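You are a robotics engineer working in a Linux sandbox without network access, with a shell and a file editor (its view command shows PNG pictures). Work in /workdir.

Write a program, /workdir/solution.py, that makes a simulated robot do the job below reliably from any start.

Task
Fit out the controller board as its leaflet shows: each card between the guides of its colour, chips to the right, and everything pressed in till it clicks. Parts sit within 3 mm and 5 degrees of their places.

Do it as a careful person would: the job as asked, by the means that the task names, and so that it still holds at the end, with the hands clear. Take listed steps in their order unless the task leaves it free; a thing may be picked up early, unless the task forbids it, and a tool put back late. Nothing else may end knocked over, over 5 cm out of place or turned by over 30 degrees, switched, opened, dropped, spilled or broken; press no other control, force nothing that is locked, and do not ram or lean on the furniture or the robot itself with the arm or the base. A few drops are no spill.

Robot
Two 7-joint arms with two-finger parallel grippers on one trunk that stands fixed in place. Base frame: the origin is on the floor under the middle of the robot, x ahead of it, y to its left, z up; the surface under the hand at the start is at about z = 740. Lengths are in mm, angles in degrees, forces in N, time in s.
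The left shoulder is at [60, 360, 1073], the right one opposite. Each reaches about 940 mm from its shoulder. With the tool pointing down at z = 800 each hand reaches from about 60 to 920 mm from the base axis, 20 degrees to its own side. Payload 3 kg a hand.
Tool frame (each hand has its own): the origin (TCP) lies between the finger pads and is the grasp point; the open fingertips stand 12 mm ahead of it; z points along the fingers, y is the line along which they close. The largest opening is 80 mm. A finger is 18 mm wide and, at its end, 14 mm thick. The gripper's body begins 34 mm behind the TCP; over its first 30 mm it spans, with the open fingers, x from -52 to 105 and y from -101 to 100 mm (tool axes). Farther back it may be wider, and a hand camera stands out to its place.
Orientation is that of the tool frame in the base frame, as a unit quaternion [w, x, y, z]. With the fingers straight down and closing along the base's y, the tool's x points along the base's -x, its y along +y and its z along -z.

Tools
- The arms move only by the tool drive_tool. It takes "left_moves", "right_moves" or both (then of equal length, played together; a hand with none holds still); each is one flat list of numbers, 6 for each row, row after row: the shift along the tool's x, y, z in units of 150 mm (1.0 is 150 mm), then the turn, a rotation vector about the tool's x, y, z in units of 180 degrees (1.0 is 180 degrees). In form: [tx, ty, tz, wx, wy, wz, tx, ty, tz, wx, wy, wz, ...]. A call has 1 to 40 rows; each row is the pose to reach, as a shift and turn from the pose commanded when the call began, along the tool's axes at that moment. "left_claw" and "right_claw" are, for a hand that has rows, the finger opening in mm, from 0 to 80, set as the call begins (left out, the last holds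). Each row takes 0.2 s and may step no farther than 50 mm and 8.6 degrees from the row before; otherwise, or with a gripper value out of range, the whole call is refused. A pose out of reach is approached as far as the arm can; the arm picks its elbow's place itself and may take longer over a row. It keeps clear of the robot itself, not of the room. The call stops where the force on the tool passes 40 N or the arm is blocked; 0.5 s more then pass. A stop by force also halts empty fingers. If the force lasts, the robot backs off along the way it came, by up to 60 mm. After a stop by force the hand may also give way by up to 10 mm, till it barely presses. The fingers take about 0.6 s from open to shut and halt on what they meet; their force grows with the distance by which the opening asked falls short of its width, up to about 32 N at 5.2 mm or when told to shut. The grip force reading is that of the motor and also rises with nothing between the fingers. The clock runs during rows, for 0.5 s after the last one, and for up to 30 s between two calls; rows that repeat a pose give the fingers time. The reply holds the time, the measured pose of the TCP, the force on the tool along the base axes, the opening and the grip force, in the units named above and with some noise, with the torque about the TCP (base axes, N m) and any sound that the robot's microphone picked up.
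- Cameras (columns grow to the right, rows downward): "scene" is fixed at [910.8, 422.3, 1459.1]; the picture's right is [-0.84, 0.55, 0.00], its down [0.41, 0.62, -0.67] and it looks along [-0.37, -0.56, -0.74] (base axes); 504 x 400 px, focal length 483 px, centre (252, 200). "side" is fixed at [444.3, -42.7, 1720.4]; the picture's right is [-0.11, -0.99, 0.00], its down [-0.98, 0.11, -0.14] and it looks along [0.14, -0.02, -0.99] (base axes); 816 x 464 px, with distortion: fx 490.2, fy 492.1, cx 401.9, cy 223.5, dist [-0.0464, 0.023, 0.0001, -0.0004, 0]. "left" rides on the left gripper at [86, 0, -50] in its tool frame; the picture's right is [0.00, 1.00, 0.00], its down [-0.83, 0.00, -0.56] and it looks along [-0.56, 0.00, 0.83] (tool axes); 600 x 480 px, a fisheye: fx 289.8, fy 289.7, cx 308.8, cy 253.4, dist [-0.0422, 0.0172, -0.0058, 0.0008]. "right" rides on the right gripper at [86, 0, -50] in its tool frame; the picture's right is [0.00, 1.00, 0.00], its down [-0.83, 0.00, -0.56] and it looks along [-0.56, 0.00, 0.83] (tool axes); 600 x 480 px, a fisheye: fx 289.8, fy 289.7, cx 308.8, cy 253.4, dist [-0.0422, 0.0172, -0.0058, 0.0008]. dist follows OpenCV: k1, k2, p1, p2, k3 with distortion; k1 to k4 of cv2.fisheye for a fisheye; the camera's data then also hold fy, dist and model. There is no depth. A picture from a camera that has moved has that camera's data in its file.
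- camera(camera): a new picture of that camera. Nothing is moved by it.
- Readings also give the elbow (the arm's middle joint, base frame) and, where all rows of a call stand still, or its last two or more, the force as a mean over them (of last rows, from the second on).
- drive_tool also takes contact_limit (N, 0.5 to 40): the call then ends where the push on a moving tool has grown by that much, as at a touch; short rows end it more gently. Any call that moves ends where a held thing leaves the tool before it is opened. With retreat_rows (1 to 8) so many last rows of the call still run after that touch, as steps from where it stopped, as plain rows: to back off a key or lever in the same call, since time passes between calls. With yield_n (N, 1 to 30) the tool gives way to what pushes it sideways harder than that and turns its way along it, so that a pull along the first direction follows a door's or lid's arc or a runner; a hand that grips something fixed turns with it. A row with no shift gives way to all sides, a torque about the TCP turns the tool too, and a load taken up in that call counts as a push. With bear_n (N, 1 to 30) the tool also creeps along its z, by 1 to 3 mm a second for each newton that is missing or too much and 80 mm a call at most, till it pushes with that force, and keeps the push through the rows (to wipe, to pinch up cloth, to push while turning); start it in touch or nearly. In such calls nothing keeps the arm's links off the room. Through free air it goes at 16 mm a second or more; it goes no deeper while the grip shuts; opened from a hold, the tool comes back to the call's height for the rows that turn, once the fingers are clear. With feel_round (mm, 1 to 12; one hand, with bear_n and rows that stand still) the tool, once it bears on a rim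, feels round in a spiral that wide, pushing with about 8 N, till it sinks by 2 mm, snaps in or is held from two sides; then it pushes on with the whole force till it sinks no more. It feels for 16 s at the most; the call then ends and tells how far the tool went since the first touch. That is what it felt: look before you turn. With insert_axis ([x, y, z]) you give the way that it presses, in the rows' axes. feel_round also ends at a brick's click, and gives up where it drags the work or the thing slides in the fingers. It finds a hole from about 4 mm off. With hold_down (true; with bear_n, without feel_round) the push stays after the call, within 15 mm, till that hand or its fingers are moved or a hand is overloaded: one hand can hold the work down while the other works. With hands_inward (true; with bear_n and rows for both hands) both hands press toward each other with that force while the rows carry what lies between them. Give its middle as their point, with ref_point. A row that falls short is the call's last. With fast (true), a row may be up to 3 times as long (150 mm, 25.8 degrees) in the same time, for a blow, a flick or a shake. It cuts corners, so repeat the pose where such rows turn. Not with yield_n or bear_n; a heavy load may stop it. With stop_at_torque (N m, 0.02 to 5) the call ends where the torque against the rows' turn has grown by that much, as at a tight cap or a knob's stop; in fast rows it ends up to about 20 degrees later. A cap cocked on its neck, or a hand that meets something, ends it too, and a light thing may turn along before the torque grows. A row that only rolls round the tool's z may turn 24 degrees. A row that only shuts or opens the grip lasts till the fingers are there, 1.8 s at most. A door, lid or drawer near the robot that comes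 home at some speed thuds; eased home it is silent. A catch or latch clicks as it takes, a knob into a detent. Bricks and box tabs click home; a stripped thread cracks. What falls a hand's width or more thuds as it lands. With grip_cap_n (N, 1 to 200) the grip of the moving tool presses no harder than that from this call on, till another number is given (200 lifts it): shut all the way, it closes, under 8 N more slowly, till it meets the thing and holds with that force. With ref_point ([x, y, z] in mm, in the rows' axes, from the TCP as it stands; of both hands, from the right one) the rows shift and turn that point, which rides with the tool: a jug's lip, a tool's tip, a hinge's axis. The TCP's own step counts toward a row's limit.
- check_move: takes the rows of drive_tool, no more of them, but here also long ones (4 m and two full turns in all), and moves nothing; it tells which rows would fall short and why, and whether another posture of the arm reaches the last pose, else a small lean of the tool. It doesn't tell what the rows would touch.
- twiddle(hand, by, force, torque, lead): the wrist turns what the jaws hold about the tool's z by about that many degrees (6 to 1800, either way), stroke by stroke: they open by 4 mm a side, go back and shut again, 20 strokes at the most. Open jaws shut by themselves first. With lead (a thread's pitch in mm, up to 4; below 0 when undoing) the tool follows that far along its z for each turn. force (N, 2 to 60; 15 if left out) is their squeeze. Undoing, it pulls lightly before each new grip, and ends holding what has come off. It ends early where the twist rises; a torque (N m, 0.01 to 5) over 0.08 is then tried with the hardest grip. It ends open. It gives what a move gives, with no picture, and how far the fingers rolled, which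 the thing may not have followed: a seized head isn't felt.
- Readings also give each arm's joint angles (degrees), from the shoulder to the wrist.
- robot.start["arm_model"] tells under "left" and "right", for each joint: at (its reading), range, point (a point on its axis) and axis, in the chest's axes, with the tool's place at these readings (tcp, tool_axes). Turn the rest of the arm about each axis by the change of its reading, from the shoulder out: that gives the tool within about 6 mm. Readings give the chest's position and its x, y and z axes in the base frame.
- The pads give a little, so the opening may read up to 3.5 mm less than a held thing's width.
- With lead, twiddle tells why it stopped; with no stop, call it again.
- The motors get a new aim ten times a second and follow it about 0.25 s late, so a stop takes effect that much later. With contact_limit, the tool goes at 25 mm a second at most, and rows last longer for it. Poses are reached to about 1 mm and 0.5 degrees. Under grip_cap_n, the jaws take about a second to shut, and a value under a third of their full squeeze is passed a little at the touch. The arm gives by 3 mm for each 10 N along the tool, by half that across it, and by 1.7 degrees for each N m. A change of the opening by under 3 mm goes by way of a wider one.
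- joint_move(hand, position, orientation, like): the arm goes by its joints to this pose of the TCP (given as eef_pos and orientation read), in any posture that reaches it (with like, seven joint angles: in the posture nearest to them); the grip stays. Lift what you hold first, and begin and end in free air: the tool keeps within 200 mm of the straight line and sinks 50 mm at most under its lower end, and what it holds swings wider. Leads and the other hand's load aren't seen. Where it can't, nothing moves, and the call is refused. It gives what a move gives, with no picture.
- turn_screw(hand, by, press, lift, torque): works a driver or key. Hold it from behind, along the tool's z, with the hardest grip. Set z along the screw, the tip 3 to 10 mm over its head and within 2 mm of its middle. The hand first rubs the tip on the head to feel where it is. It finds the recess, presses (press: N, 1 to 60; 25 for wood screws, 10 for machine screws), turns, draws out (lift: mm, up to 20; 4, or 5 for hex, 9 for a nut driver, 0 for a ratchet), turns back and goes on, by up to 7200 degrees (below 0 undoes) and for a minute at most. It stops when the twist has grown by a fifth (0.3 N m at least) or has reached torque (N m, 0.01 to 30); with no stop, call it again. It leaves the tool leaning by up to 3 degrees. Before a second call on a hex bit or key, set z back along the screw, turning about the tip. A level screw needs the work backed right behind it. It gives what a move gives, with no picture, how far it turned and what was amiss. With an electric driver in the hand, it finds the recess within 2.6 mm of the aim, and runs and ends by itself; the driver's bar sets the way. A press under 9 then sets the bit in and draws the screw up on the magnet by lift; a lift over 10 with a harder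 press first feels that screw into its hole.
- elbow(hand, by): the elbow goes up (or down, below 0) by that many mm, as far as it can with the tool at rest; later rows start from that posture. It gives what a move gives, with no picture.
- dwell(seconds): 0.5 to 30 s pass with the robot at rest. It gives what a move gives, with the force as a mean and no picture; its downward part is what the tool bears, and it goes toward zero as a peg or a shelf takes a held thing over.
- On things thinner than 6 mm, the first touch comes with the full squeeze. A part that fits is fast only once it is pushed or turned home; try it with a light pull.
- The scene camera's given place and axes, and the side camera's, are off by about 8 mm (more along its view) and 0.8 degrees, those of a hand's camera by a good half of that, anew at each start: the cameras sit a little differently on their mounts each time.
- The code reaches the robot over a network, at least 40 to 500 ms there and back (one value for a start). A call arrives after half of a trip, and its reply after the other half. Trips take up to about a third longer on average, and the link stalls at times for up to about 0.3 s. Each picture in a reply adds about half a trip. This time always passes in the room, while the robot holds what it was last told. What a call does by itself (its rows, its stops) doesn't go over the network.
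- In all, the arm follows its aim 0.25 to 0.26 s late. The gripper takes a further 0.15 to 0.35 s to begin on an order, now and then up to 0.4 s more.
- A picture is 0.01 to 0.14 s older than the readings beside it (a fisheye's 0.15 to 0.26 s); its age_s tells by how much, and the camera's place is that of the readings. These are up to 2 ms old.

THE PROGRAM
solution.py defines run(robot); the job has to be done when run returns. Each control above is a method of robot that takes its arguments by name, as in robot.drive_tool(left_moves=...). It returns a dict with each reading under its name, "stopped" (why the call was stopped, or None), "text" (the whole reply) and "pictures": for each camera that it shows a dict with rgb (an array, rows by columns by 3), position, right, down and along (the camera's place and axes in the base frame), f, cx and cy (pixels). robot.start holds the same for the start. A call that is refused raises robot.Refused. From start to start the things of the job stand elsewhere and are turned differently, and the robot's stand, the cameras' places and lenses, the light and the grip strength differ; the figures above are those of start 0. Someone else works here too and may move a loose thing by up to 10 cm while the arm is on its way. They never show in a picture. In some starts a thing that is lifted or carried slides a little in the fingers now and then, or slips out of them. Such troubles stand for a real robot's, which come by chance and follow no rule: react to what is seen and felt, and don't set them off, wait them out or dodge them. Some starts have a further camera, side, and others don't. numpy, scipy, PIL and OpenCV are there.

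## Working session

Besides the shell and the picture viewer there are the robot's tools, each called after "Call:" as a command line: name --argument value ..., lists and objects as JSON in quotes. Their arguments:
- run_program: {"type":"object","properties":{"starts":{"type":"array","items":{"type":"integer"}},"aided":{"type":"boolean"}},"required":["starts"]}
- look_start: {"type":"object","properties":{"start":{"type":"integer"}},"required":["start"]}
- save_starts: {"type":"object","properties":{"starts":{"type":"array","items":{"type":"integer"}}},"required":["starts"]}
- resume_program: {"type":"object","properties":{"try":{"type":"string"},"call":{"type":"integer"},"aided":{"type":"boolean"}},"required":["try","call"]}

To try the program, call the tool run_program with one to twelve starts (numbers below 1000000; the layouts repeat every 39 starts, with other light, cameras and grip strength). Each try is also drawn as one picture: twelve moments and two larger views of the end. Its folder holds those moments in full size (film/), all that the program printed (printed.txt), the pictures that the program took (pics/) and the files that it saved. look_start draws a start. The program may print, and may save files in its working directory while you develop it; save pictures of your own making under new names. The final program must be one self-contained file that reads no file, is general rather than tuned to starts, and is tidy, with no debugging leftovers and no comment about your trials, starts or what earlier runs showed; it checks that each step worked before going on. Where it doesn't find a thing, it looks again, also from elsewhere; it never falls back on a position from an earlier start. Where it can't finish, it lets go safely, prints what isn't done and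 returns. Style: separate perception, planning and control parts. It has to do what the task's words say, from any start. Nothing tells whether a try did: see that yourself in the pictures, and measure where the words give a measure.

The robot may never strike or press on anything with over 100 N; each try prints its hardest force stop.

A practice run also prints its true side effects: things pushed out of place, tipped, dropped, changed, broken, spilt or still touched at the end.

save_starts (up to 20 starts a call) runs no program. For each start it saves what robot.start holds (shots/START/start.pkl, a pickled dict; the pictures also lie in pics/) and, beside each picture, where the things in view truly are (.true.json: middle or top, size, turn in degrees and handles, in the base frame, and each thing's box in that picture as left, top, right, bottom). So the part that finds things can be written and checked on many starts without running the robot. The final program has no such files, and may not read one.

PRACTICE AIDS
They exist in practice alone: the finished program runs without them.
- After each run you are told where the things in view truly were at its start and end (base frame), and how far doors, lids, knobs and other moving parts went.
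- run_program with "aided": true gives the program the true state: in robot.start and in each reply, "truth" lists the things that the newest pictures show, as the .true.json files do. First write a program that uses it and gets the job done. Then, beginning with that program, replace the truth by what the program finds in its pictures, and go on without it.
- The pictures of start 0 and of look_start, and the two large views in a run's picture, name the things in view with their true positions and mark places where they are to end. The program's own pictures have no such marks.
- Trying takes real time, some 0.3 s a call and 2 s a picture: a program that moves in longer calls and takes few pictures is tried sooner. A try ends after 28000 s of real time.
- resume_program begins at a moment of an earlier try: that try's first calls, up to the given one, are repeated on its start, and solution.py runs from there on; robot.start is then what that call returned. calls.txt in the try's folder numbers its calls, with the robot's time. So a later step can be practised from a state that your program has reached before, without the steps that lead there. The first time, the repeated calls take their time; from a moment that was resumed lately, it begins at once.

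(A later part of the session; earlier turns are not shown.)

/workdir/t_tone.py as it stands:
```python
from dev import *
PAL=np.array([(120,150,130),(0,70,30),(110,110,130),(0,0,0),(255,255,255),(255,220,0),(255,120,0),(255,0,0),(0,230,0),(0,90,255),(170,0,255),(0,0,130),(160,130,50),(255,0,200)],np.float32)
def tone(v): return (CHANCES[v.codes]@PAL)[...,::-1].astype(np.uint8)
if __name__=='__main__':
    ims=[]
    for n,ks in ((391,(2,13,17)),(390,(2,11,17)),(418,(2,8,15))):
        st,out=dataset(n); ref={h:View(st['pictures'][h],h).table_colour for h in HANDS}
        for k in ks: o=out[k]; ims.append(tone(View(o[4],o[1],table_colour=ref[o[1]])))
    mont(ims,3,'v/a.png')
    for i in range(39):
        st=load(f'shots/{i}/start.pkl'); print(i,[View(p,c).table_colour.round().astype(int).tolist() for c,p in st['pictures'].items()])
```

```bash
cd /workdir && cat src/p_arm.py src/q_job.py src/r_run.py
```

```text
# ======================================================================================
# Control
# ======================================================================================

class Setback(Exception):
    """A step did not go as planned; the robot has to look and plan again."""


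class Hand:
    """One arm's moves, its latest readings, and the part that it holds."""

    def __init__(self, robot, name):
        self.robot, self.name = robot, name
        self.kinematics = Kinematics(robot.start, name)
        self.part = self.grip = self.first_down = None
        self.clicks = 0
        self.note(robot.start)
        self.mount = inverse(self.pose) @ View(robot.start["pictures"][name], name).stated

    def note(self, reply):
        self.pose = read_pose(reply, self.name)
        self.joints = self.kinematics.solve(self.pose[None], np.array([reply[f"{self.name}_joint angles"]]), 4)[0][0]
        self.opening = reply[f"{self.name}_grip_width"]
        self.clicks += bool(re.search(r"heard:.*(snap|click)", reply["text"]))
        return reply

    def call(self, control, **arguments):
        try:
            return self.note(getattr(self.robot, control)(**arguments))
        except self.robot.Refused as refusal:
            raise Setback(f"the {self.name} arm refused a move: {refusal}") from None

    def has_hold(self):
        return self.part is not None and abs(self.opening + 1 - width_at(self.part.shape, self.grip)) < 3

    def height_over(self, pose):
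        return self.pose[2, 3] - pose[2, 3]

    def follow(self, path, halvings=3):
        """Go through the postures; a move that is refused is tried in two halves."""
        if path is None:
            raise Setback(f"the {self.name} arm has no free way")
        for joints in path:
            pose = self.kinematics.forward(joints)[0]
            x, y, z, w = Rotation.from_matrix(pose[:3, :3]).as_quat().tolist()
            try:
                reply = self.call("joint_move", hand=self.name, position=pose[:3, 3].tolist(),
                                  orientation=[w, x, y, z], like=joints.tolist())
            except Setback:
                if not halvings:
                    raise
                self.follow([(self.joints + joints) / 2, joints], halvings - 1)
            else:
                if reply["stopped"]:
                    raise Setback(f"the {self.name} arm was stopped on its way")

    def drive(self, rise=0, rows=1, opening=None, **options):
        """A move straight up or down."""
        step = np.append(rise * self.pose[2, :3] / 150, np.zeros(3))
        options[f"{self.name}_moves"] = np.outer(np.arange(1, rows + 1) / rows, step).ravel().tolist()
        if opening is not None:
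            options[f"{self.name}_claw"] = float(np.clip(opening, 0, 80))
        return self.call("drive_tool", **options)

    def grope(self, rise, force, pace=4.0):
        """Move up or down, by pace mm a row, until the push has grown by the force; tells whether it did."""
        return bool(self.drive(rise, int(min(abs(rise) / pace + 1, 40)), contact_limit=force)["stopped"])

    def feel_in(self, force, width):
        """Feel downward for a hole and push into it; tells whether one was felt."""
        reply = self.drive(rows=2, bear_n=force, feel_round=width, insert_axis=(-self.pose[2, :3]).tolist())
        return "sank" in (reply["stopped"] or "")

    def set_opening(self, opening):
        self.drive(opening=opening)
        if opening and abs(self.opening - min(opening, 80)) > 1.5:
            self.drive(rows=3, opening=opening)

    def picture(self):
        self.call("dwell", seconds=0.5)
        return self.robot.camera(camera=self.name)["pictures"][self.name]
# Views as (x, y, distance, yaw, pitch): wide ones in front of the robot, the others from a place of interest.
WIDE_VIEWS = {"right": ((520, -270, 330, 0, 20), (780, -320, 330, 0, 10)),
              "left": ((520, 120, 330, 0, 20), (760, 200, 330, 0, 15))}
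CLOSE_VIEWS = {"right": ((-10, -100, 200, -70, 15), (0, -100, 250, 0, 5), (-150, -110, 260, 60, 25),
                         (0, -100, 200, 100, 20), (10, -80, 190, 170, 34)),
               "left": ((0, 70, 210, 70, 15), (0, 70, 250, 0, 5), (-150, 90, 260, -60, 25),
                        (0, 70, 210, -100, 20), (10, 70, 200, -170, 34))}
LOCAL_VIEWS = ((0, 0, 250, -75, 20), (0, 0, 280, 0, 10), (0, 0, 250, 75, 20), (0, 0, 230, 150, 30))
CHECK_VIEWS = ((0, -90, 190, -70, 0), (0, -90, 200, 0, -10), (10, 70, 250, 0, -5))
# How much higher than need be a part is lined up, as it may have slid down in the fingers.
LEEWAY = 12
PARKED = {"right": frame((400, -390, 1040), DOWN), "left": frame((400, 450, 1040), DOWN)}


class Explorer:
    """Moves the hands through free air, and looks with their cameras."""

    def __init__(self, robot):
        self.scene = Scene(robot.start)
        self.hands = {name: Hand(robot, name) for name in HANDS}

    def router(self, hand):
        load = carry(inverse(hand.grip), hand.part.shape.skin) if hand.part else np.zeros((0, 3))
        return Router(hand.kinematics, Terrain(self.scene.solids()), hand.opening, load)

    def go(self, hand, poses):
        """Take the hand to the first of the poses that it can get to; tells whether there was one."""
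        router = self.router(hand)
        poses = poses[router.rise(poses) < 8]
        for joints, cost in zip(*router.postures(poses)):
            path = router.route(hand.joints, joints) if cost < np.inf and router.room(joints[None])[0] == 0 else None
            if path:
                hand.follow(path)
                return True
        return False

    def go_straight(self, hand, pose, tolerance=2):
        hand.follow(Router(hand.kinematics, None).straight(hand.joints, pose, tolerance))

    def hover(self, hand, pose):
        """Take the hand to a safe height right over a pose, in a posture from which it can go down."""
        router = self.router(hand)
        rise = max(router.rise(pose), 0)
        (low,), (cost,) = router.postures(pose[None], rise)
        high = router.follow(low, shifted(pose, rise * EZ)) if cost < np.inf else None
        hand.follow(None if high is None else router.route(hand.joints, high))

    def lift(self, hand):
        """Take the hand straight up to a safe height."""
        pose, rise = hand.pose, self.router(hand).rise(hand.pose)
        if rise > 55:
            self.go_straight(hand, shifted(pose, 40 * EZ), tolerance=0.5)
        if rise > 12:
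            self.go_straight(hand, shifted(pose, rise * EZ))

    def park(self, hand):
        there = np.linalg.norm(difference(hand.pose, PARKED[hand.name])) < 10
        if not there and not self.go(hand, shifted(PARKED[hand.name], np.outer((0, 40), EZ))):
            raise Setback(f"the {hand.name} arm cannot get out of the way")

    def take_turn(self, name):
        """The hand that is to work, once the other one is out of its way."""
        self.park(self.hands[HANDS[1 - HANDS.index(name)]])
        return self.hands[name]

    def view(self, hand):
        view = self.scene.view(hand.picture(), hand.name, hand.pose, hand.opening)
        if hand.part:
            view.hand.append(hand.part.shape.solids.at(hand.pose @ inverse(hand.grip)))
        return view

    def look(self, name, stations, origin=(0, 0)):
        """Views from the stations; a hand that holds a part looks past it."""
        hand = self.take_turn(name)
        sight = hand.mount @ frame(rotation=turn(20 * bool(hand.part) * EY))
        return [self.view(hand) for x, y, *aim in stations
                if self.go(hand, viewpoints(sight, np.array([x + origin[0], y + origin[1], TABLE + 10]), *aim))]

    def survey(self):
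        """Look all over the bench, and find the board and everything on and around it."""
        scene, first = self.scene, self.scene.leaflet.pose is None
        views = self.look("left", WIDE_VIEWS["left"]) + self.look("right", WIDE_VIEWS["right"])
        if first:
            scene.guess_board(scene.first_views + views)
        for name in HANDS:
            views += self.look(name, CLOSE_VIEWS[name], scene.board.pose[:2, 3])
        if first and not scene.measure_board(views):
            scene.first_views += views
            scene.board.pose = scene.leaflet.pose = None
            raise Setback("the board was not found")
        scene.seek(views)

    def find_lost(self):
        """Look for lost things where they were last, and then everywhere."""
        searched = []
        for thing in self.scene.lost():
            place = thing.last_seen
            if thing.pose is None and place is not None and all(np.linalg.norm(place - p) > 100 for p in searched):
                searched.append(place)
                self.scene.seek(self.look(HANDS[int(place[1] > 60)], LOCAL_VIEWS, place), nearby=True)
        if self.scene.lost():
            self.survey()


class Handler(Explorer):
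    """Picks parts up, puts them down and presses them home."""

    def check_around(self, view, target):
        if not self.scene.review(view, target):
            raise Setback("something is no longer where it was")

    def pick(self, part, transfer):
        hand = self.take_turn(transfer.hand)
        hand.set_opening(transfer.opening)
        self.hover(hand, part.pose @ transfer.grip)
        self.check_around(self.view(hand), part)
        tool = part.pose @ transfer.grip
        approach = self.router(hand).approach(tool)
        self.go_straight(hand, shifted(tool, approach * EZ))
        if hand.grope(-approach, 4) and hand.height_over(tool) > 2:
            part.lose()
            raise Setback(f"the fingers met something beside the {part.kind}")
        hand.set_opening(0)
        hand.part, hand.first_down = part, -hand.pose[2, :3]
        hand.grip = nudged(transfer.grip, difference(tool, hand.pose) * [1, 0, 1, 0, 1, 0])
        part.pose, part.held, part.step = None, True, None
        if not hand.has_hold():
            self.let_go(hand, transfer.opening).lose(tool[:3, 3])
            raise Setback(f"the fingers did not close on the {part.kind} as expected")
        self.lift(hand)

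    def let_go(self, hand, opening):
        """Open the fingers; returns the part, which is taken to stay where they held it."""
        part = hand.part
        hand.set_opening(opening)
        part.pose, part.held = hand.pose @ inverse(hand.grip), False
        hand.part = hand.grip = None
        return part

    def has_slid(self, hand, view=None):
        """Allow for a slide of the held part; tells whether that calls for a new plan.

        A slide straight down does no harm, as parts are lowered by feel.
        """
        if not hand.has_hold():
            raise Setback(f"the {hand.part.kind} has left the fingers")
        if -hand.pose[2, :3] @ hand.first_down > 0.96:
            return False
        slide = self.scene.slide(view or self.view(hand), hand.part.shape, hand.pose, hand.grip, hand.first_down)
        hand.grip = hand.grip @ frame(-slide)
        return np.linalg.norm(slide) > 3

    def place(self, hand, transfer):
        """Put the held part at its stop; tells whether it did, or has to be planned for anew."""
        stop, part = transfer.stop, hand.part
        target = transfer.target if stop.holder is None else inverse(stop.holder.pose) @ transfer.target
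        self.hover(hand, transfer.target @ hand.grip)
        view = self.view(hand)
        if self.has_slid(hand, view):
            return False
        self.check_around(view, stop.holder)
        target = target if stop.holder is None else stop.holder.pose @ target
        for width in (3, 4, 6):
            if not self.line_up(hand, shifted(target, (stop.depth + LEEWAY) * EZ)):
                self.lift(hand)
                return False
            if (self.push_home if stop.way == "home" else self.set_down)(hand, target, stop.depth, width):
                self.let_go(hand, transfer.release)
                part.pose = target
                self.lift(hand)
                return True
        raise Setback(f"the {part.kind} did not go in")

    def line_up(self, hand, pose):
        """Hold the part at a pose; tells whether it still sits in the fingers well enough for that."""
        self.go_straight(hand, pose @ hand.grip)
        if self.has_slid(hand):
            return False
        if np.linalg.norm(difference(hand.pose, pose @ hand.grip)) > 1:
            self.go_straight(hand, pose @ hand.grip)
        return True

    def push_home(self, hand, target, depth, width):
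        """Push the part into its socket; tells whether it clicked or sticks there, else it is drawn out again."""
        tool, clicks = target @ hand.grip, hand.clicks
        if hand.grope(-hand.height_over(tool) - 4, 3) and hand.clicks == clicks:
            hand.feel_in(22, width)
        hand.part.seated = hand.clicks > clicks
        return hand.part.seated or hand.grope(depth + LEEWAY - hand.height_over(tool), 12)

    def set_down(self, hand, target, depth, width):
        """Lower the part gently onto the table or so deep into a hole; tells whether it stands there."""
        tool, clicks = target @ hand.grip, hand.clicks
        if not hand.grope(-hand.height_over(tool) - 7, 2.5, pace=1.8):
            return False
        stands = not depth or hand.height_over(tool) < depth - 2 or hand.feel_in(3, width)
        hand.part.seated = hand.clicks > clicks
        return stands or hand.part.seated or hand.grope(depth + LEEWAY - hand.height_over(tool), 12)

    def put_aside(self, hand, spots):
        """Set the held part down on bare table, however it sits in the fingers."""
        router, part = self.router(hand), hand.part
        yaws = turn(np.outer(np.arange(0, 360, 45), EZ))
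        poses = np.concatenate([frame((*spot, TABLE), rotations) for spot in spots
                                for rotations in (yaws @ DOWN, yaws @ hand.pose[:3, :3])])
        poses = shifted(poses, np.outer(router.rise(poses) - SAFE_HEIGHT + TABLE, EZ))
        tool = poses[router.postures(poses, 110)[1].argmin()]
        self.hover(hand, tool)
        self.go_straight(hand, shifted(tool, 50 * EZ))
        hand.grope(-70, 3)
        self.let_go(hand, hand.opening + 15).lose()
        self.lift(hand)

    def press(self, part, name, tool):
        """Push a part that stands in its socket home with the fingertips."""
        hand = self.take_turn(name)
        hand.set_opening(0)
        self.hover(hand, tool)
        self.check_around(self.view(hand), part)
        self.go_straight(hand, shifted(tool, 22 * EZ))
        clicks = hand.clicks
        touched = hand.grope(-26, 4) and hand.height_over(tool) < part.shape.entry
        for force in (20, 28):
            if touched and hand.clicks == clicks:
                hand.grope(-hand.height_over(tool) - 12, force)
        part.seated = touched and (hand.clicks > clicks or abs(hand.height_over(tool)) < 1.5)
        if part.seated:
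            part.pose = self.scene.socket(part.step)
        self.lift(hand)
        if not part.seated:
            part.lose()
            raise Setback(f"the {part.kind} did not click when pressed")
class Job(Handler):
    """Works through the leaflet's steps."""

    def __init__(self, robot):
        super().__init__(robot)
        self.arms = {name: hand.kinematics for name, hand in self.hands.items()}
        self.failures = []

    def part_in(self, step):
        return next((part for part in self.scene.parts if part.step == step), None)

    def undone(self):
        return [step for step in range(len(STEPS)) if not (self.part_in(step) and self.part_in(step).seated)]

    def busy_hand(self):
        return next((hand for hand in self.hands.values() if hand.part), None)

    def spots(self, terrain):
        return terrain.free_spots((max(self.scene.board.pose[0, 3] - 370, 380), -440), (740, 280))

    def shut_in(self):
        """The steps whose sockets no hand could get at once the parts before them are in."""
        scene, steps = self.scene, []
        solids = scene.solids(*scene.loose())
        for step, (kind, _) in enumerate(STEPS):
            stops = socket_stops(SHAPES[kind], scene.socket(step))
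            if len(stops) > 1 and Planner(self.arms, solids, SHAPES[kind]).rate(stops).min() == np.inf:
                steps.append(step)
            solids.append(SHAPES[kind].solids.at(scene.socket(step)))
        return steps

    def plan(self, part, goals=None, without=()):
        """The next transfer of a part toward its goals; with none, to any bare spot on the table."""
        hand = self.busy_hand()
        planner = Planner(self.arms, self.scene.solids(part, *without), part.shape, self.failures,
                          hand and (hand.name, hand.grip))
        if goals is None:
            spots = self.spots(Terrain(self.scene.solids()))
            return planner.plan(part.pose, planner.table_stops(spots, part.shape.rests), [], [])
        holder, slots = self.scene.slots(part.kind)
        others = [other.place for other in self.scene.parts if other is not part and other.pose is not None]
        slots = [Stop("slot", holder.pose @ slot, holder.shape.height - SLOT_FLOOR, holder) for slot in slots
                 if all(np.linalg.norm(carry(holder.pose @ slot, part.shape.body) - place) > 22 for place in others)]
        return planner.plan(part.pose, goals, slots, self.spots(planner.terrain))

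    def next_transfer(self, kind, goals):
        """Which part to take and how: one of the kind, or else a neighbour that is in its way."""
        free = [part for part in self.scene.parts if part.pose is not None and part.step is None]
        wanted = [part for part in free if part.kind == kind]
        plans = [(part, transfer) for part in wanted for transfer in [self.plan(part, goals)] if transfer]
        if plans:
            return min(plans, key=lambda plan: plan[1].cost)
        for part in wanted:
            near = [other for other in free if other is not part and np.linalg.norm(other.place - part.place) < 140]
            if near and self.plan(part, goals, near):
                for other in sorted(near, key=lambda other: np.linalg.norm(other.place - part.place)):
                    transfer = self.plan(other)
                    if transfer:
                        return other, transfer
        for part in wanted:
            part.lose()
        raise Setback(f"there is no way to take a {kind} to its place")

    def advance(self, step, loosely):
        """Do the next thing that brings a step nearer to its end."""
        kind, socket, hand, part = STEPS[step][0], self.scene.socket(step), self.busy_hand(), self.part_in(step)
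        goals = socket_stops(SHAPES[kind], socket)[loosely:]
        if hand:
            part = hand.part
            transfer = self.plan(part, goals if part.kind == kind else None)
            if transfer is None:
                return self.put_aside(self.take_turn(hand.name), self.spots(Terrain(self.scene.solids())))
        elif part:
            press = Planner(self.arms, self.scene.solids(part), part.shape, self.failures).press(socket)
            if press is None:
                raise Setback(f"no hand can press on the {kind}")
            self.failures.append(press)
            return self.press(part, *press)
        else:
            part, transfer = self.next_transfer(kind, goals)
            self.failures.append((transfer.hand, part.pose @ transfer.grip))
            self.pick(part, transfer)
            self.failures.pop()
        hand = self.take_turn(transfer.hand)
        self.failures.append((hand.name, transfer.target @ hand.grip))
        if self.place(hand, transfer) and transfer.stop.final:
            part.step = step
        self.failures.pop()

    def recover(self):
        """Get the hands up, and note what they have lost."""
        for hand in self.hands.values():
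            if hand.part and not hand.has_hold():
                self.let_go(hand, hand.opening).lose()
            self.lift(hand)

    def persist(self, done, action, tries=16):
        """Repeat an action until it has done its work, looking again after each setback."""
        self.failures = []
        for _ in range(tries):
            try:
                self.recover()
                if self.scene.lost():
                    self.find_lost()
                if done():
                    return
                action()
            except Setback as setback:
                print(f"Trying again, as {setback}.")
        raise Setback("too many tries failed")

    def inspect(self):
        """Look at the board, and reopen the steps whose parts are missing or stand too high."""
        views = self.look("right", CHECK_VIEWS, self.scene.board.pose[:2, 3])
        for part, height in self.scene.heights(views).items():
            if np.isnan(height):
                part.lose()
            elif height > 3:
                part.pose, part.seated = shifted(part.pose, height * EZ), False

    def work(self):
        self.persist(lambda: self.scene.leaflet.pose is not None, self.survey, tries=3)
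        for step in self.shut_in():
            self.persist(lambda: self.part_in(step), lambda: self.advance(step, loosely=True))
        for _ in range(2):
            for step in self.undone():
                self.persist(lambda: step not in self.undone(), lambda: self.advance(step, loosely=False))
            self.inspect()
            if not self.undone():
                return

    def withdraw(self):
        """Let go of what is held, and take the hands clear."""
        for hand in self.hands.values():
            try:
                self.recover()
                if hand.part:
                    self.put_aside(hand, self.spots(Terrain(self.scene.solids())))
                self.park(hand)
            except Setback as setback:
                print(f"While withdrawing, {setback}.")


def run(robot):
    job = Job(robot)
    try:
        job.work()
    except Setback as setback:
        print(f"Giving up, as {setback}.")
    job.withdraw()
    left = [STEPS[step][0] for step in job.undone()]
    print(f"Not done: {', '.join(left)}." if left else "All parts have clicked home.")
```

```bash
cd /workdir && cat build.py log.py snap.py brief.py dev.py; cat tmp/m.py | head -c 600; ls; ls runs | tail -30; cat t_l.py
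```

```text
import glob,sys
def source(skip=()):
    return '\n\n'.join(open(f).read().strip('\n')+'\n' for f in sorted(glob.glob('/workdir/src/[a-z]_*.py')) if not any(s in f for s in skip))
if __name__=='__main__':
    s=source()
    for f in sys.argv[1:]: s+='\n\n'+open(f).read()
    open('/workdir/solution.py','w').write(s)


import pickle, time, traceback
LOG, SNAP = [], []
def _fmt(v): return np.array2string(np.asarray(v, float), precision=1, suppress_small=True, separator=',').replace(' ', '')
def _log(*a): LOG.append(' '.join(map(str, a)))
_run = run
def run(robot):
    clock, job = [0], [None]
    def wrap(cls, name, after=None, before=None):
        old = getattr(cls, name)
        def new(self, *a, **k):
            b = before(self, *a, **k) if before else None
            r = old(self, *a, **k)
            if after: after(self, r, b, *a, **k)
            return r
        setattr(cls, name, new)
    calls = [0]
    def on_call(h, r, b, control, **k):
        clock[0] = r['t']; calls[0] += 1
        heard = re.findall(r'heard:[^\n]*', r['text']); went = re.findall(r'first touch: [^\n]*', r['text'])
        if control == 'drive_tool' or r['stopped'] or heard:
            kind = 'feel%g/%g' % (k['bear_n'], k['feel_round']) if 'bear_n' in k else 'grope%g' % k['contact_limit'] if 'contact_limit' in k else control[:5]
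            _log(f"    #{calls[0]} {r['t']:.0f}s {h.name[0]} {kind} {_fmt(h.pose[:3,3])} F{_fmt(r[h.name+'_wrist_force'])} w{h.opening}", *went, *heard, (r['stopped'] or '').split(': ', 1)[-1][:50])
    wrap(Hand, 'call', on_call)
    def on_view(e, v, b, hand):
        calls[0] += 1; job[0] = e; sc = e.scene; v.number = len(SNAP)
        SNAP.append(dict(hand=hand.name, tool=hand.pose, opening=hand.opening, errors=sc.errors, board=sc.board.pose, leaflet=sc.leaflet.pose, call=calls[0],
                         things=[dict(vars(t)) for t in sc.loose()], grip=hand.grip, kind=hand.part and hand.part.kind, pic=dict(hand.last), truth=last[0]))
        if hand.part and last[0]:
            P = hand.pose @ inverse(hand.grip); c = carry(P, (hand.part.shape.corners.min(0) + hand.part.shape.corners.max(0)) / 2)
            t = min(last[0], key=lambda t: np.linalg.norm(t['centre'] - c))
            _log(f"    v{v.number} TRUE {_fmt((t['centre'] - c) @ hand.pose[:3, :3])} tilt {t['tilt']} vs {np.degrees(np.arccos(min(1, P[2, 2]))):.0f}")
    last, camera = [None], robot.camera
    def my_camera(**k):
        r = camera(**k); last[0] = r.get('truth'); return r
    robot.camera = my_camera
    def on_pic(h, p, b): h.last = dict(p, rgb=cv2.imencode('.jpg', p['rgb'], [cv2.IMWRITE_JPEG_QUALITY, 97, cv2.IMWRITE_JPEG_SAMPLING_FACTOR, cv2.IMWRITE_JPEG_SAMPLING_FACTOR_444])[1])
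    wrap(Hand, 'picture', on_pic); wrap(Explorer, 'view', on_view)
    tilt = lambda P: round(np.degrees(np.arccos(min(1, -P[2, 2]))))
    wrap(Handler, 'pick', before=lambda s, part, t: _log(f'PICK #{calls[0]} {part.kind} {_fmt(part.place)} {t.hand} w{width_at(part.shape, t.grip):.0f} open{t.opening:.0f} tilt{tilt(part.pose @ t.grip)} cost{t.cost:.1f}'))
    wrap(Handler, 'place', before=lambda s, h, t: _log(f'  PLACE #{calls[0]} {t.stop.way} tool{_fmt((t.target @ h.grip)[:3, 3])} tilt{tilt(t.target @ h.grip)} rel{t.release:.0f}'))
    wrap(Handler, 'press', before=lambda s, p, n, t: _log(f'PRESS #{calls[0]} {p.kind} {n} {_fmt(t[:3, 3])} tilt{tilt(t)}'))
    wrap(Handler, 'put_aside', before=lambda s, *a: _log('ASIDE'))
    wrap(Scene, 'track', lambda s, r, b, v, t: _log(f'    v{v.number} track {t.kind} {_fmt(carry(r[0], t.shape.body) - t.place)} {_fmt(difference(t.pose, r[0])[3:])} g{r[1]:.2f}'))
    wrap(Scene, 'slide', lambda s, r, b, v, *a: _log(f'    v{v.number} inhand', _fmt(r)))
    wrap(Scene, 'review', lambda s, r, b, v, t=None: r or _log(f'    v{v.number} LOST', [x.kind for x in s.lost()]))
    wrap(Scene, 'seek', lambda s, r, b, V, nearby=False: _log(f'SEEK v{V[0].number}-{V[-1].number}', [(t.kind, None if t.pose is None else _fmt(t.place) + ' up%.2f' % t.pose[2, 2]) for t in b] if len(b) < 15 else '', 'lost', [x.kind for x in s.lost()]), lambda s, *a, **k: s.lost())
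    wrap(Scene, 'heights', lambda s, r, b, V: _log(f'HEIGHTS v{V[0].number}', _fmt(list(r.values()))))
    wrap(Job, 'shut_in', lambda s, r, b: _log('BOARD', _fmt(s.scene.board.pose[:2, 3]), 'early', r, 'errors', _fmt(s.scene.errors.ravel())))
    wrap(Hand, 'follow', before=lambda h, p, n=3: n < 3 and _log('!! halving', _fmt(h.joints), _fmt(p[-1])))
    wrap(Setback, '__init__', lambda s, r, b, m: _log(f'!! #{calls[0]} {m}'))
    t0 = time.process_time()
    try: _run(robot)
    except Exception:
        _log(traceback.format_exc()); print(traceback.format_exc()[-600:])
    finally:
        print(f'cpu {time.process_time() - t0:.0f} sim {clock[0]:.0f} calls {calls[0]}')
        open('log.txt', 'w').write('\n'.join(LOG) + '\n')
        pickle.dump((job[0].scene.table_colours if job[0] else None, SNAP), open('snap.pkl', 'wb'))
from data import *
_cache={}
def snap(run,n):
    """run like '014_start0'"""
    if run not in _cache: _cache[run]=load(f'/workdir/runs/{run}/snap.pkl')
    colours,S=_cache[run]; s=S[n]; sc=Scene.__new__(Scene); sc.errors,sc.table_colours=s['errors'],colours
    sc.board,sc.leaflet=Thing('board',s['board']),Thing('leaflet',s['leaflet'])
    T=[Thing(**t) for t in s['things']]; sc.stand,sc.block,sc.parts=T[0],T[1],T[2:]
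    pic=dict(s['pic'],rgb=cv2.imdecode(s['pic']['rgb'],1)); v=sc.view(pic,s['hand'],s['tool'],s['opening'])
    return sc,v,s
def overlay(v,things,box=None,scale=1.0,occl=(),gain=1.0):
    x0,y0,x1,y1=box or (0,0,600,480)
    im=cv2.resize(np.clip(v.rgb[y0:y1,x0:x1,::-1]*130*gain,0,255).astype(np.uint8),None,fx=scale,fy=scale,interpolation=cv2.INTER_CUBIC)
    for (s,p,col) in things:
        E=s.edges; P=carry(p,E[:,:3]); d=P-v.eye; r=np.linalg.norm(d,axis=1); dist,_=v.cast([s.solids.at(p)]+list(occl),d/r[:,None])
        a=np.einsum('ni,ni->n',E[:,6:9]@p[:3,:3].T,d)<0; b=np.einsum('ni,ni->n',E[:,9:12]@p[:3,:3].T,d)<0
        for q in v.project(P[(dist>r-1)&np.where(E[:,13]>0,a^b,a|b)]): cv2.circle(im,tuple(np.clip(((q-[x0,y0]+.5)*scale-.5)*16,-1e6,1e6).astype(int).tolist()),15,col,-1,cv2.LINE_AA,4)
    return im
MAG,YEL,CYA=(255,0,255),(0,255,255),(255,255,0)
if __name__=='__main__':
    ims=[]; lab=[]
    for a in sys.argv[1:]:
        run,ns=a.split(':')
        for n in map(int,ns.split(',')):
            sc,v,s=snap(run,n); lab.append(n)
            if s['kind']:
                sh=SHAPES[s['kind']]; g=None
                th=[(sh,s['tool']@inverse(s['grip']),MAG)]+([(sh,s['tool']@inverse(g),MAG)] if g is not None else [])
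                ims.append(overlay(v,th,(160,120,460,480),1.0))
            else: ims.append(overlay(v,[(t.shape,t.pose,MAG) for t in sc.loose() if t.pose is not None],occl=sc.solids()))
    mont(ims,4 if ims[0].shape[1]<400 else 2,'v/a.png',labels=lab)
import sys,re,glob
for run in sys.argv[1:]:
  for d in sorted(glob.glob(f'runs/{run}*')):
    L=open(d+'/log.txt').read().split('\n'); print('==',d); ctx=''; n=0
    for l in L:
        if l.startswith(('PICK','PRESS')): ctx=l; 
        if l.startswith('  PLACE'): ctx=ctx.split(' => ')[0]+' => '+l.strip()[6:]
        m=re.search(r'TRUE (\S+) tilt (\d+) vs (\d+)',l); bad=False
        if m:
            v=eval(m.group(1)); bad=max(map(abs,v))>1.7 or abs(int(m.group(2))-int(m.group(3)))>2
        m=re.search(r'inhand \[(\S+)\]',l)
        if m: v=eval(m.group(1)); bad=max(map(abs,v))>1.5
        m=re.search(r'feel(\d+).*first touch: (\[.*?\])',l)
        if m: v=eval(m.group(2)); bad=(m.group(1)=='22' and 'snap' not in l) or max(abs(v[0]),abs(v[1]))>2.5
        if bad or l.startswith(('!!','ASIDE','HEIGHTS','Trace')) or 'LOST' in l or (l.startswith('SEEK') and 'v0-' not in l) or ' joint ' in l or 'thud' in l:
            n+=1
            if n>int(__import__('os').environ.get('N',22)): continue
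            if ctx and not l.startswith('HEIGHTS'): print(' ',ctx); ctx=''
            print('   ',l.strip()[:170])
import pickle,time,json,glob,os,sys
sys.path.insert(0,'/workdir')
for _f in sorted(glob.glob('/workdir/src/[a-z]_*.py')): exec(compile(open(_f).read(),_f,'exec'))
from mont import mont
from truth import truth
np.set_printoptions(suppress=True,precision=2,linewidth=200)
MOUNT=frame([86,0,-50],np.transpose([[0,1,0],[-.8274,0,-.5617],[-.5617,0,.8274]]))
def load(f): return pickle.load(open(f,'rb'))
def hview(pic,hand,n,opening=80):
    v=View(pic,hand,n); return View(pic,hand,n,v.stated@inverse(MOUNT),opening)
def draw(v,things,scale=2,gain=1.4,occl=()):
    im=cv2.resize(np.clip(v.rgb[...,::-1]*gain,0,255).astype(np.uint8),None,fx=scale,fy=scale,interpolation=cv2.INTER_CUBIC)
    S=[s.solids.at(p) for s,p in things]+list(occl)
    for s,p in things:
        E=s.edges; P=carry(p,E[:,:3]); d=P-v.eye; r=np.linalg.norm(d,axis=1); dist,_=v.cast(S,d/r[:,None])
        a=np.einsum('ni,ni->n',E[:,6:9]@p[:3,:3].T,d)<0; b=np.einsum('ni,ni->n',E[:,9:12]@p[:3,:3].T,d)<0
        ok=(dist>r-1)&np.where(E[:,13]>0,a^b,a|b)
        for u in v.project(P[ok]): cv2.circle(im,tuple(np.clip(((u+.5)*scale-.5)*16,-1e6,1e6).astype(int).tolist()),14,(255,0,255),-1,cv2.LINE_AA,4)
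    return im
MODEL={'arm_model': {'left': {'at': [21.13, 3.04, 4.86, 109.63, -0.28, 67.34, 26.12], 'range': [[-164.0, 164.0], [-99.0, 99.0], [-164.0, 164.0], [6.0, 174.0], [-164.0, 164.0], [-33.0, 179.0], [-209.0, 119.0]], 'point': [[60.0, 360.0, 0.0], [60.0, 360.0, 0.0], [75.6, 354.0, 315.6], [149.7, 317.8, 311.2], [496.6, 148.4, 239.4], [496.6, 148.4, 239.4], [575.7, 109.7, 132.4]], 'axis': [[0.0, 0.0, -1.0], [0.3605, 0.9328, 0.0], [-0.0494, 0.0191, -0.9986], [0.4382, 0.8989, -0.0045], [-0.8287, 0.4059, 0.3853], [0.4399, 0.8981, 0.0], [0.0, 0.0, 1.0]], 'slides': [False, False, False, False, False, False,N13
__pycache__
ba.py
brief.py
build.py
cal007.pkl
cam.py
collect.py
data.py
dev.py
fake.py
h007.npy
kin.py
lib0.py
lib1.py
lib2.py
log.py
mont.py
par.sh
pics
runs
shots
snap.py
solution.py
src
start0
sweep.py
t_ba.py
t_bias.py
t_board.py
t_cal.py
t_coarse.py
t_col.py
t_col2.py
t_dbg.py
t_h3.py
t_hand.py
t_hand2.py
t_l.py
t_look.py
t_plan.py
t_ref.py
t_scene.py
t_show.py
t_tone.py
t_wob.py
tmp
truth.py
v
013_start437
013_start440
013_start441
013_start444
013_start450
013_start451
013_start455
013_start456
014_start0
014_start434
015_start0
015_start434
015_start436
015_start437
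015_start444
015_start456
016_start437
017_start456
018_start469
018_start470
018_start471
018_start474
018_start477
018_start478
018_start479
018_start480
018_start481
018_start482
018_start484
018_start485
from snap import *
import resource,faulthandler
resource.setrlimit(resource.RLIMIT_AS,(3<<30,3<<30)); faulthandler.dump_traceback_later(100,exit=True)
def pic(f):
    p=json.load(open(f[:-3]+'json')); p['rgb']=cv2.imread(f)[...,::-1]; return p
F=sorted(glob.glob('runs/018_start469/pics/*.png'))
st=load('shots/1/start.pkl'); st['pictures']={f.split('_')[-1][:-4]:pic(f) for f in F if '/000_' in f}
F=[f for f in F if '/000_' not in f]; sc=Scene(st)
def V(f,o):
    p=pic(f); h=f.split('_')[-1][:-4]; return sc.view(p,h,View(p,h).stated@inverse(MOUNT),o)
vs=[V(f,80) for f in F[:14]]; sc.guess_board(sc.first_views+vs[:4]); print(sc.measure_board(vs)); sc.seek(vs)
for step in range(7):
    p=[p for p in sc.parts if p.kind==STEPS[step][0] and p.step is None][0]; p.step,p.seated,p.pose=step,True,sc.socket(step)
c=sc.parts[7]; c.lose(np.array([695,-153,860.]))
vs=[V(f,0) for f in F[-4:]]; mont([overlay(v,[]) for v in vs],2,'v/a.png')
t=time.time(); sc.seek(vs,nearby=True); print(time.time()-t,c.pose)
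mont([overlay(v,[(c.shape,c.pose,MAG)]) for v in vs],2,'v/a.png')
ims=[]
for v in vs:
    q=v.project(c.place).astype(int); ims.append(overlay(v,[],(q[0]-36,q[1]-36,q[0]+39,q[1]+39),4,gain=1.4))
a=snap('018_start470',24); b=snap('018_start470',26)
card=[t for t in snap('018_start470',25)[0].parts if t.kind=='green card'][0]
for sc_,v,s in (a,b):
    q=v.project(card.place).astype(int); ims.append(overlay(v,[],(max(q[0]-150,0),max(q[1]-150,0),max(q[0]-150,0)+300,max(q[1]-150,0)+300),1,gain=1.4))
for n in (1,12):
    sc_,v,s=snap('018_start478',n); q=v.project(np.array([709,228,765.])).astype(int); print(q); x,y=np.clip(q-150,0,[300,180]); ims.append(overlay(v,[],(x,y,x+300,y+300),1))
mont(ims,4,'v/a.png')
sc=snap('018_start478',14)[0]; print([(t.kind,t.place) for t in sc.parts if t.kind=='relay'])
```

View /workdir/start0/pics/000_scene.png

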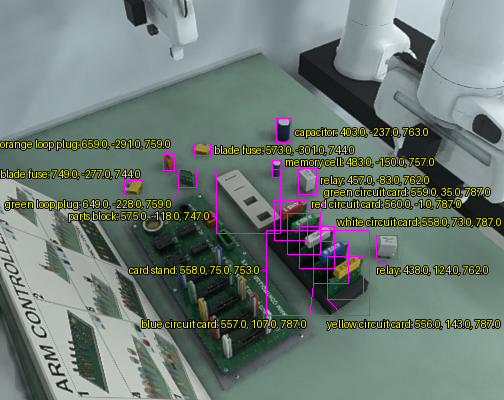

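```bash
cd /workdir && for s in 481 485; do echo == $s; grep -n -m3 "PICK" runs/018_start$s/log.txt; sed -n 1,42p runs/018_start$s/log.txt | cut -c1-170; done
```

```text
== 481
3:PICK #45 white card [625.9,11.1,821.4] left w13 open22 tilt6 cost7.2
13:PICK #63 red card [625.6,-60.8,821.4] left w13 open22 tilt15 cost8.1
44:PICK #106 yellow card [626.,82.7,821.4] right w13 open22 tilt6 cost8.1
SEEK v0-13  lost []
BOARD [770.4,-110.9] early [] errors [-2.8,-1.1,11.6,-0.3,0.5,0.4,3.9,-0.7,0.3,-0.1,-0.1,0.2]
PICK #45 white card [625.9,11.1,821.4] left w13 open22 tilt6 cost7.2
    #46 88s l drive [742.9,-49.3,860.] F[-0.2,1.2,0.3] w22.0 
    v14 track white card [-0.2,0.,-0.] [0.,0.,0.1] g0.92
    #52 98s l grope4 [625.9,11.5,829.9] F[0.6,-0.7,0.4] w22.0 
    #53 99s l drive [625.9,11.5,829.9] F[0.7,0.,-0.1] w12.1 
  PLACE #55 home tool[789.,34.1,840.] tilt5 rel27
    v15 TRUE [0.8,-0.3,0.1] tilt 1 vs 0
    #60 109s l grope3 [789.4,34.8,846.7] F[0.,0.3,0.1] w12.0 the force on the tool changed by as much as was as
    #61 112s l feel22/3 [789.,34.6,840.1] F[-0.4,-0.9,0.6] w12.0 first touch: [-0.4, -0.3, -0.8] heard: snap it sank and bears again, or is held from two sides
    #62 113s l drive [789.1,34.4,839.7] F[-0.4,-0.2,0.7] w27.3 
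PICK #63 red card [625.6,-60.8,821.4] left w13 open22 tilt15 cost8.1
    #64 118s l drive [789.3,34.6,862.3] F[-1.,-0.6,0.4] w22.0 
    v16 track red card [0.2,-0.,-0.] [0.,-0.,-0.1] g0.73
    #69 125s l grope4 [625.2,-61.7,829.2] F[-0.5,-0.4,1.1] w22.0 
    #70 126s l drive [625.3,-61.6,829.2] F[0.2,1.5,0.4] w12.0 
  PLACE #72 home tool[788.2,-1.9,839.3] tilt15 rel19
    #73 130s l joint [787.9,-2.6,936.3] F[-4.1,-0.5,-2.3] w12.9 heard: pop 
    #74 131s l dwell [787.9,-2.6,936.5] F[-4.8,-1.5,-2.6] w12.8 heard: snap 
    v17 TRUE [21.6,-2.8,-12.7] tilt 39 vs 0
    #77 133s l joint [788.5,-1.9,900.5] F[-3.3,-0.3,2.] w12.8 heard: thud 
    #78 134s l grope3 [787.4,-1.,901.3] F[-0.6,1.1,-1.7] w12.8 the force on the tool changed by as much as was as
    #79 139s l feel22/3 [783.,-3.1,859.] F[0.4,-0.5,1.6] w12.8 first touch: [-4.4, -1.5, -43.4] it sank and bears again, or is held from two sides
    #80 142s l grope12 [782.3,-2.8,894.4] F[-0.4,0.4,-0.8] w12.8 
    #82 145s l grope3 [787.8,-2.3,868.1] F[0.2,0.7,0.5] w12.7 the force on the tool changed by as much as was as
    #83 153s l feel22/4 [789.9,-1.9,843.9] F[0.6,-0.4,-0.4] w12.7 first touch: [2.1, 0.3, -23.8] it sank and bears again, or is held from two sides
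    #84 156s l grope12 [789.6,-2.2,895.5] F[0.1,-0.6,0.3] w12.8 
    #86 161s l grope3 [789.3,-0.7,848.9] F[-0.1,0.6,0.3] w12.8 the force on the tool changed by as much as was as
    #87 175s l feel22/6 [791.2,4.,830.1] F[-0.2,-0.5,0.1] w12.8 first touch: [1.9, 5.0, -18.6] it sank and bears again, or is held from two sides
    #88 179s l grope12 [792.4,3.3,894.6] F[0.9,1.,-0.2] w12.8 
!! #88 the red card did not go in
  PLACE #89 home tool[788.2,-1.9,839.3] tilt15 rel19
    v18 TRUE [32.,0.4,-46.8] tilt 91 vs 0
    #94 187s l grope3 [788.3,-1.9,849.] F[0.1,0.1,0.1] w12.8 the force on the tool changed by as much as was as
    #95 204s l feel22/3 [789.9,-3.4,848.6] F[1.8,0.7,7.7] w12.8 first touch: [2.2, -1.5, -0.2] 
    #96 207s l grope12 [790.1,-3.5,889.7] F[-0.6,-0.2,-0.2] w12.8 
    #98 211s l grope3 [788.,-1.3,848.8] F[0.1,-0.3,0.8] w12.8 the force on the tool changed by as much as was as
    #99 222s l feel22/4 [790.9,4.4,830.7] F[1.2,-0.9,-0.6] w12.7 first touch: [3.2, 5.2, -18.3] it sank and bears again, or is held from two sides
    #100 226s l grope12 [791.,4.,894.8] F[0.9,-0.5,-0.4] w12.8 heard: pop 
    #102 230s l grope3 [788.3,-2.7,849.] F[0.8,-0.4,0.3] w12.7 the force on the tool changed by as much as was as
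    #103 239s l feel22/6 [786.6,-7.2,807.8] F[-0.3,-0.1,2.] w12.8 first touch: [-1.6, -4.4, -40.9] heard: snap it sank and bears again, or is held from two sides
== 485
3:PICK #45 relay [767.1,-269.,767.5] right w21 open35 tilt35 cost9.2
13:PICK #66 relay [575.7,228.8,767.5] left w28 open42 tilt5 cost13.3
22:PICK #86 relay [449.5,50.,767.5] right w21 open35 tilt25 cost8.7
SEEK v0-13  lost []
BOARD [819.5,-10.5] early [5, 6] errors [-1.6,1.3,2.1,-0.1,0.3,0.2,-3.2,1.3,4.3,-0.4,0.3,-0.5]
PICK #45 relay [767.1,-269.,767.5] right w21 open35 tilt35 cost9.2
    #47 100s r drive [399.9,-390.,1039.8] F[-0.8,-0.1,-0.2] w34.6 
    v14 track relay [0.1,-0.3,-0.] [0.,0.,-0.8] g0.81
    #53 111s r grope4 [766.5,-269.7,781.9] F[-0.5,-0.1,0.6] w34.6 
    #54 112s r drive [766.6,-269.7,782.1] F[-0.6,-0.5,-1.3] w20.4 
  PLACE #56 loosely tool[861.8,-58.5,804.6] tilt35 rel30
    v15 TRUE [0.1,-0.1,0.6] tilt 0 vs 0
    #62 124s r grope2.5 [862.2,-58.1,805.7] F[0.3,0.9,-0.7] w20.4 the force on the tool changed by as much as was as
    #63 129s r feel3/3 [861.1,-58.7,804.4] F[-0.4,1.,1.8] w20.4 first touch: [-0.9, -0.2, -1.5] it sank and bears again, or is held from two sides
    #64 130s r drive [861.1,-58.8,804.3] F[-0.4,0.3,-0.3] w30.4 
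PICK #66 relay [575.7,228.8,767.5] left w28 open42 tilt5 cost13.3
    #68 145s l drive [399.9,449.8,1040.] F[-0.5,0.1,-0.6] w42.1 
    v16 track relay [0.,-0.1,-0.] [-0.,0.,-0.3] g0.94
    #73 154s l grope4 [575.7,228.3,774.7] F[-0.6,0.3,0.] w42.1 
    #74 156s l drive [575.7,228.3,774.8] F[-0.3,0.4,-0.4] w27.3 
  PLACE #76 table tool[449.5,49.8,774.8] tilt5 rel42
    v17 TRUE [0.3,0.4,0.] tilt 0 vs 0
    #82 167s l grope2.5 [449.7,49.3,775.] F[-0.5,-0.7,-0.7] w27.3 the force on the tool changed by as much as was as
    #83 168s l drive [449.7,49.2,775.] F[0.8,-0.5,-0.3] w42.5 
PICK #86 relay [449.5,50.,767.5] right w21 open35 tilt25 cost8.7
    #88 176s r drive [400.,-389.9,1040.1] F[-0.9,0.1,0.1] w35.7 
    v18 track relay [-0.2,0.,-0.] [0.,-0.,0.3] g0.95
    #93 184s r grope4 [449.5,49.7,784.1] F[0.4,0.5,-0.6] w35.7 
    #94 185s r drive [449.6,49.6,784.3] F[0.5,-0.3,0.] w20.2 
  PLACE #96 loosely tool[862.2,-105.5,806.8] tilt25 rel30
    v19 TRUE [-0.5,0.4,-0.5] tilt 0 vs 0
    #103 201s r grope2.5 [862.6,-105.1,808.1] F[1.3,0.4,-0.7] w20.2 the force on the tool changed by as much as was as
    #104 209s r feel3/3 [863.7,-104.4,805.9] F[1.3,-1.5,1.4] w20.2 first touch: [1.3, 0.6, -2.5] it sank and bears again, or is held from two sides
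    #105 210s r drive [863.7,-104.4,805.8] F[0.6,0.1,-0.4] w30.3 
PICK #107 white card [636.2,85.1,821.4] left w13 open22 tilt10 cost7.2
    #110 222s l drive [400.,450.2,1040.3] F[0.,-0.2,-0.7] w21.5 
    v20 track white card [-0.1,0.1,-0.] [0.,-0.,-0.6] g0.91
    #115 230s l grope4 [636.3,84.4,831.2] F[-0.5,0.2,-0.2] w21.5 
    #116 231s l drive [636.3,84.3,831.4] F[-0.4,0.9,0.4] w12.2 
  PLACE #118 home tool[838.,134.5,841.6] tilt10 rel27
    v21 TRUE [-0.2,-0.5,0.1] tilt 0 vs 0
    #123 243s l grope3 [838.,134.4,841.9] F[-0.3,1.7,-1.1] w12.2 heard: snap the force on the tool changed by as much as was as
    #124 244s l drive [838.,134.1,843.] F[-0.7,0.1,0.3] w27.2 
PICK #125 red card [636.1,13.2,821.4] left w13 open22 tilt15 cost8.1
    #126 248s l drive [838.,134.5,863.5] F[0.2,0.8,0.6] w22.0 
```

```bash
cd /workdir && ls runs/018_start481 runs/018_start481/film; cat runs/018_start481/printed.txt | head -20; sed -n 1,5p runs/018_start481/calls.txt | cut -c1-250; cat truth.py | head -40; cat data.py | head -30
```

```text
runs/018_start481:
calls.txt
film
film.png
log.txt
pics
printed.txt
snap.pkl
solution.py

runs/018_start481/film:
00_0s.png
01_27s.png
02_55s.png
03_112s.png
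04_139s.png
05_204s.png
06_267s.png
07_330s.png
08_423s.png
09_557s.png
10_692s.png
11_841s.png
Trying again, as the red card did not go in.
Trying again, as something is no longer where it was.
Trying again, as something is no longer where it was.
Trying again, as there is no way to take a yellow card to its place.
Trying again, as there is no way to take a yellow card to its place.
Trying again, as there is no way to take a yellow card to its place.
Trying again, as there is no way to take a yellow card to its place.
Trying again, as there is no way to take a yellow card to its place.
Trying again, as there is no way to take a yellow card to its place.
Trying again, as there is no way to take a yellow card to its place.
Trying again, as there is no way to take a yellow card to its place.
Trying again, as there is no way to take a yellow card to its place.
Trying again, as there is no way to take a yellow card to its place.
Trying again, as there is no way to take a yellow card to its place.
Trying again, as there is no way to take a yellow card to its place.
Trying again, as there is no way to take a yellow card to its place.
Trying again, as there is no way to take a yellow card to its place.
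Giving up, as too many tries failed.
Not done: yellow card, green card, blue card, relay, relay, memory cell, capacitor, fuse, fuse, orange plug, green plug.
cpu 143 sim 841 calls 428
1 1.6 s joint_move
2 2.9 s joint_move
3 4.0 s dwell
4 4.1 s camera
5 6.3 s joint_move
import json, os
def truth(i):
    T={}
    for c in ['scene','left','right','side']:
        f=f'/workdir/shots/{i}/pics/000_{c}.true.json'
        if os.path.exists(f):
            for t in json.load(open(f))['things']: T[(t['name'],tuple(t['centre']))]=t
    return [T[k] for k in sorted(T)]
from dev import *
def dataset(n):
    f=glob.glob(f'/workdir/runs/*_start{n}/data.pkl')[-1]
    st,out=load(f)
    for o in out: o[4]['rgb']=cv2.imdecode(o[4]['rgb'],1)
    return st,out
def alltruth(st,out):
    T={}
    for t in st['truth']+[t for o in out for t in (o[5] or [])]: T.setdefault((t['name'],tuple(np.round(np.array(t['centre'])/4))),t)
    return list(T.values())
KIND={'relay':'relay','blade fuse':'fuse','green loop plug':'green plug','orange loop plug':'orange plug','capacitor':'capacitor','memory cell':'memory cell','card stand':'stand','parts block':'block'}
KIND.update({f'{c} circuit card':f'{c} card' for c in CARD_COLOURS})
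def truth_things(T):
    out=[]
    for t in T:
        k=KIND.get(t['name']); c=np.array(t['centre']); yaw=t['yaw']
        if k is None: continue
        s=SHAPES[k]
        if 'card' in k:
            P=yawed(c,yaw+90)@frame((0,0,0),turn([3 if k!='white card' else 3,0,0]))@frame((0,0 if k=='white card' else 1.6,-42))
        elif k=='fuse':
            P=yawed(c,yaw+90)@frame((0,0,0),turn([t['tilt'],0,0]))@frame((0,0,-15))
        elif k=='relay' and t['tilt']>45: continue
        else: P=yawed([*c[:2],TABLE],yaw+(90 if k in('relay','stand','block') else 0))
        out.append((k,P))
    return out
def true_board(st,out):
    b=[t for t in alltruth(st,out) if t['name']=='parts block'][0]['centre']
    return frame([b[0]+145,round((b[1]+108.5)/10)*10,TABLE])
```

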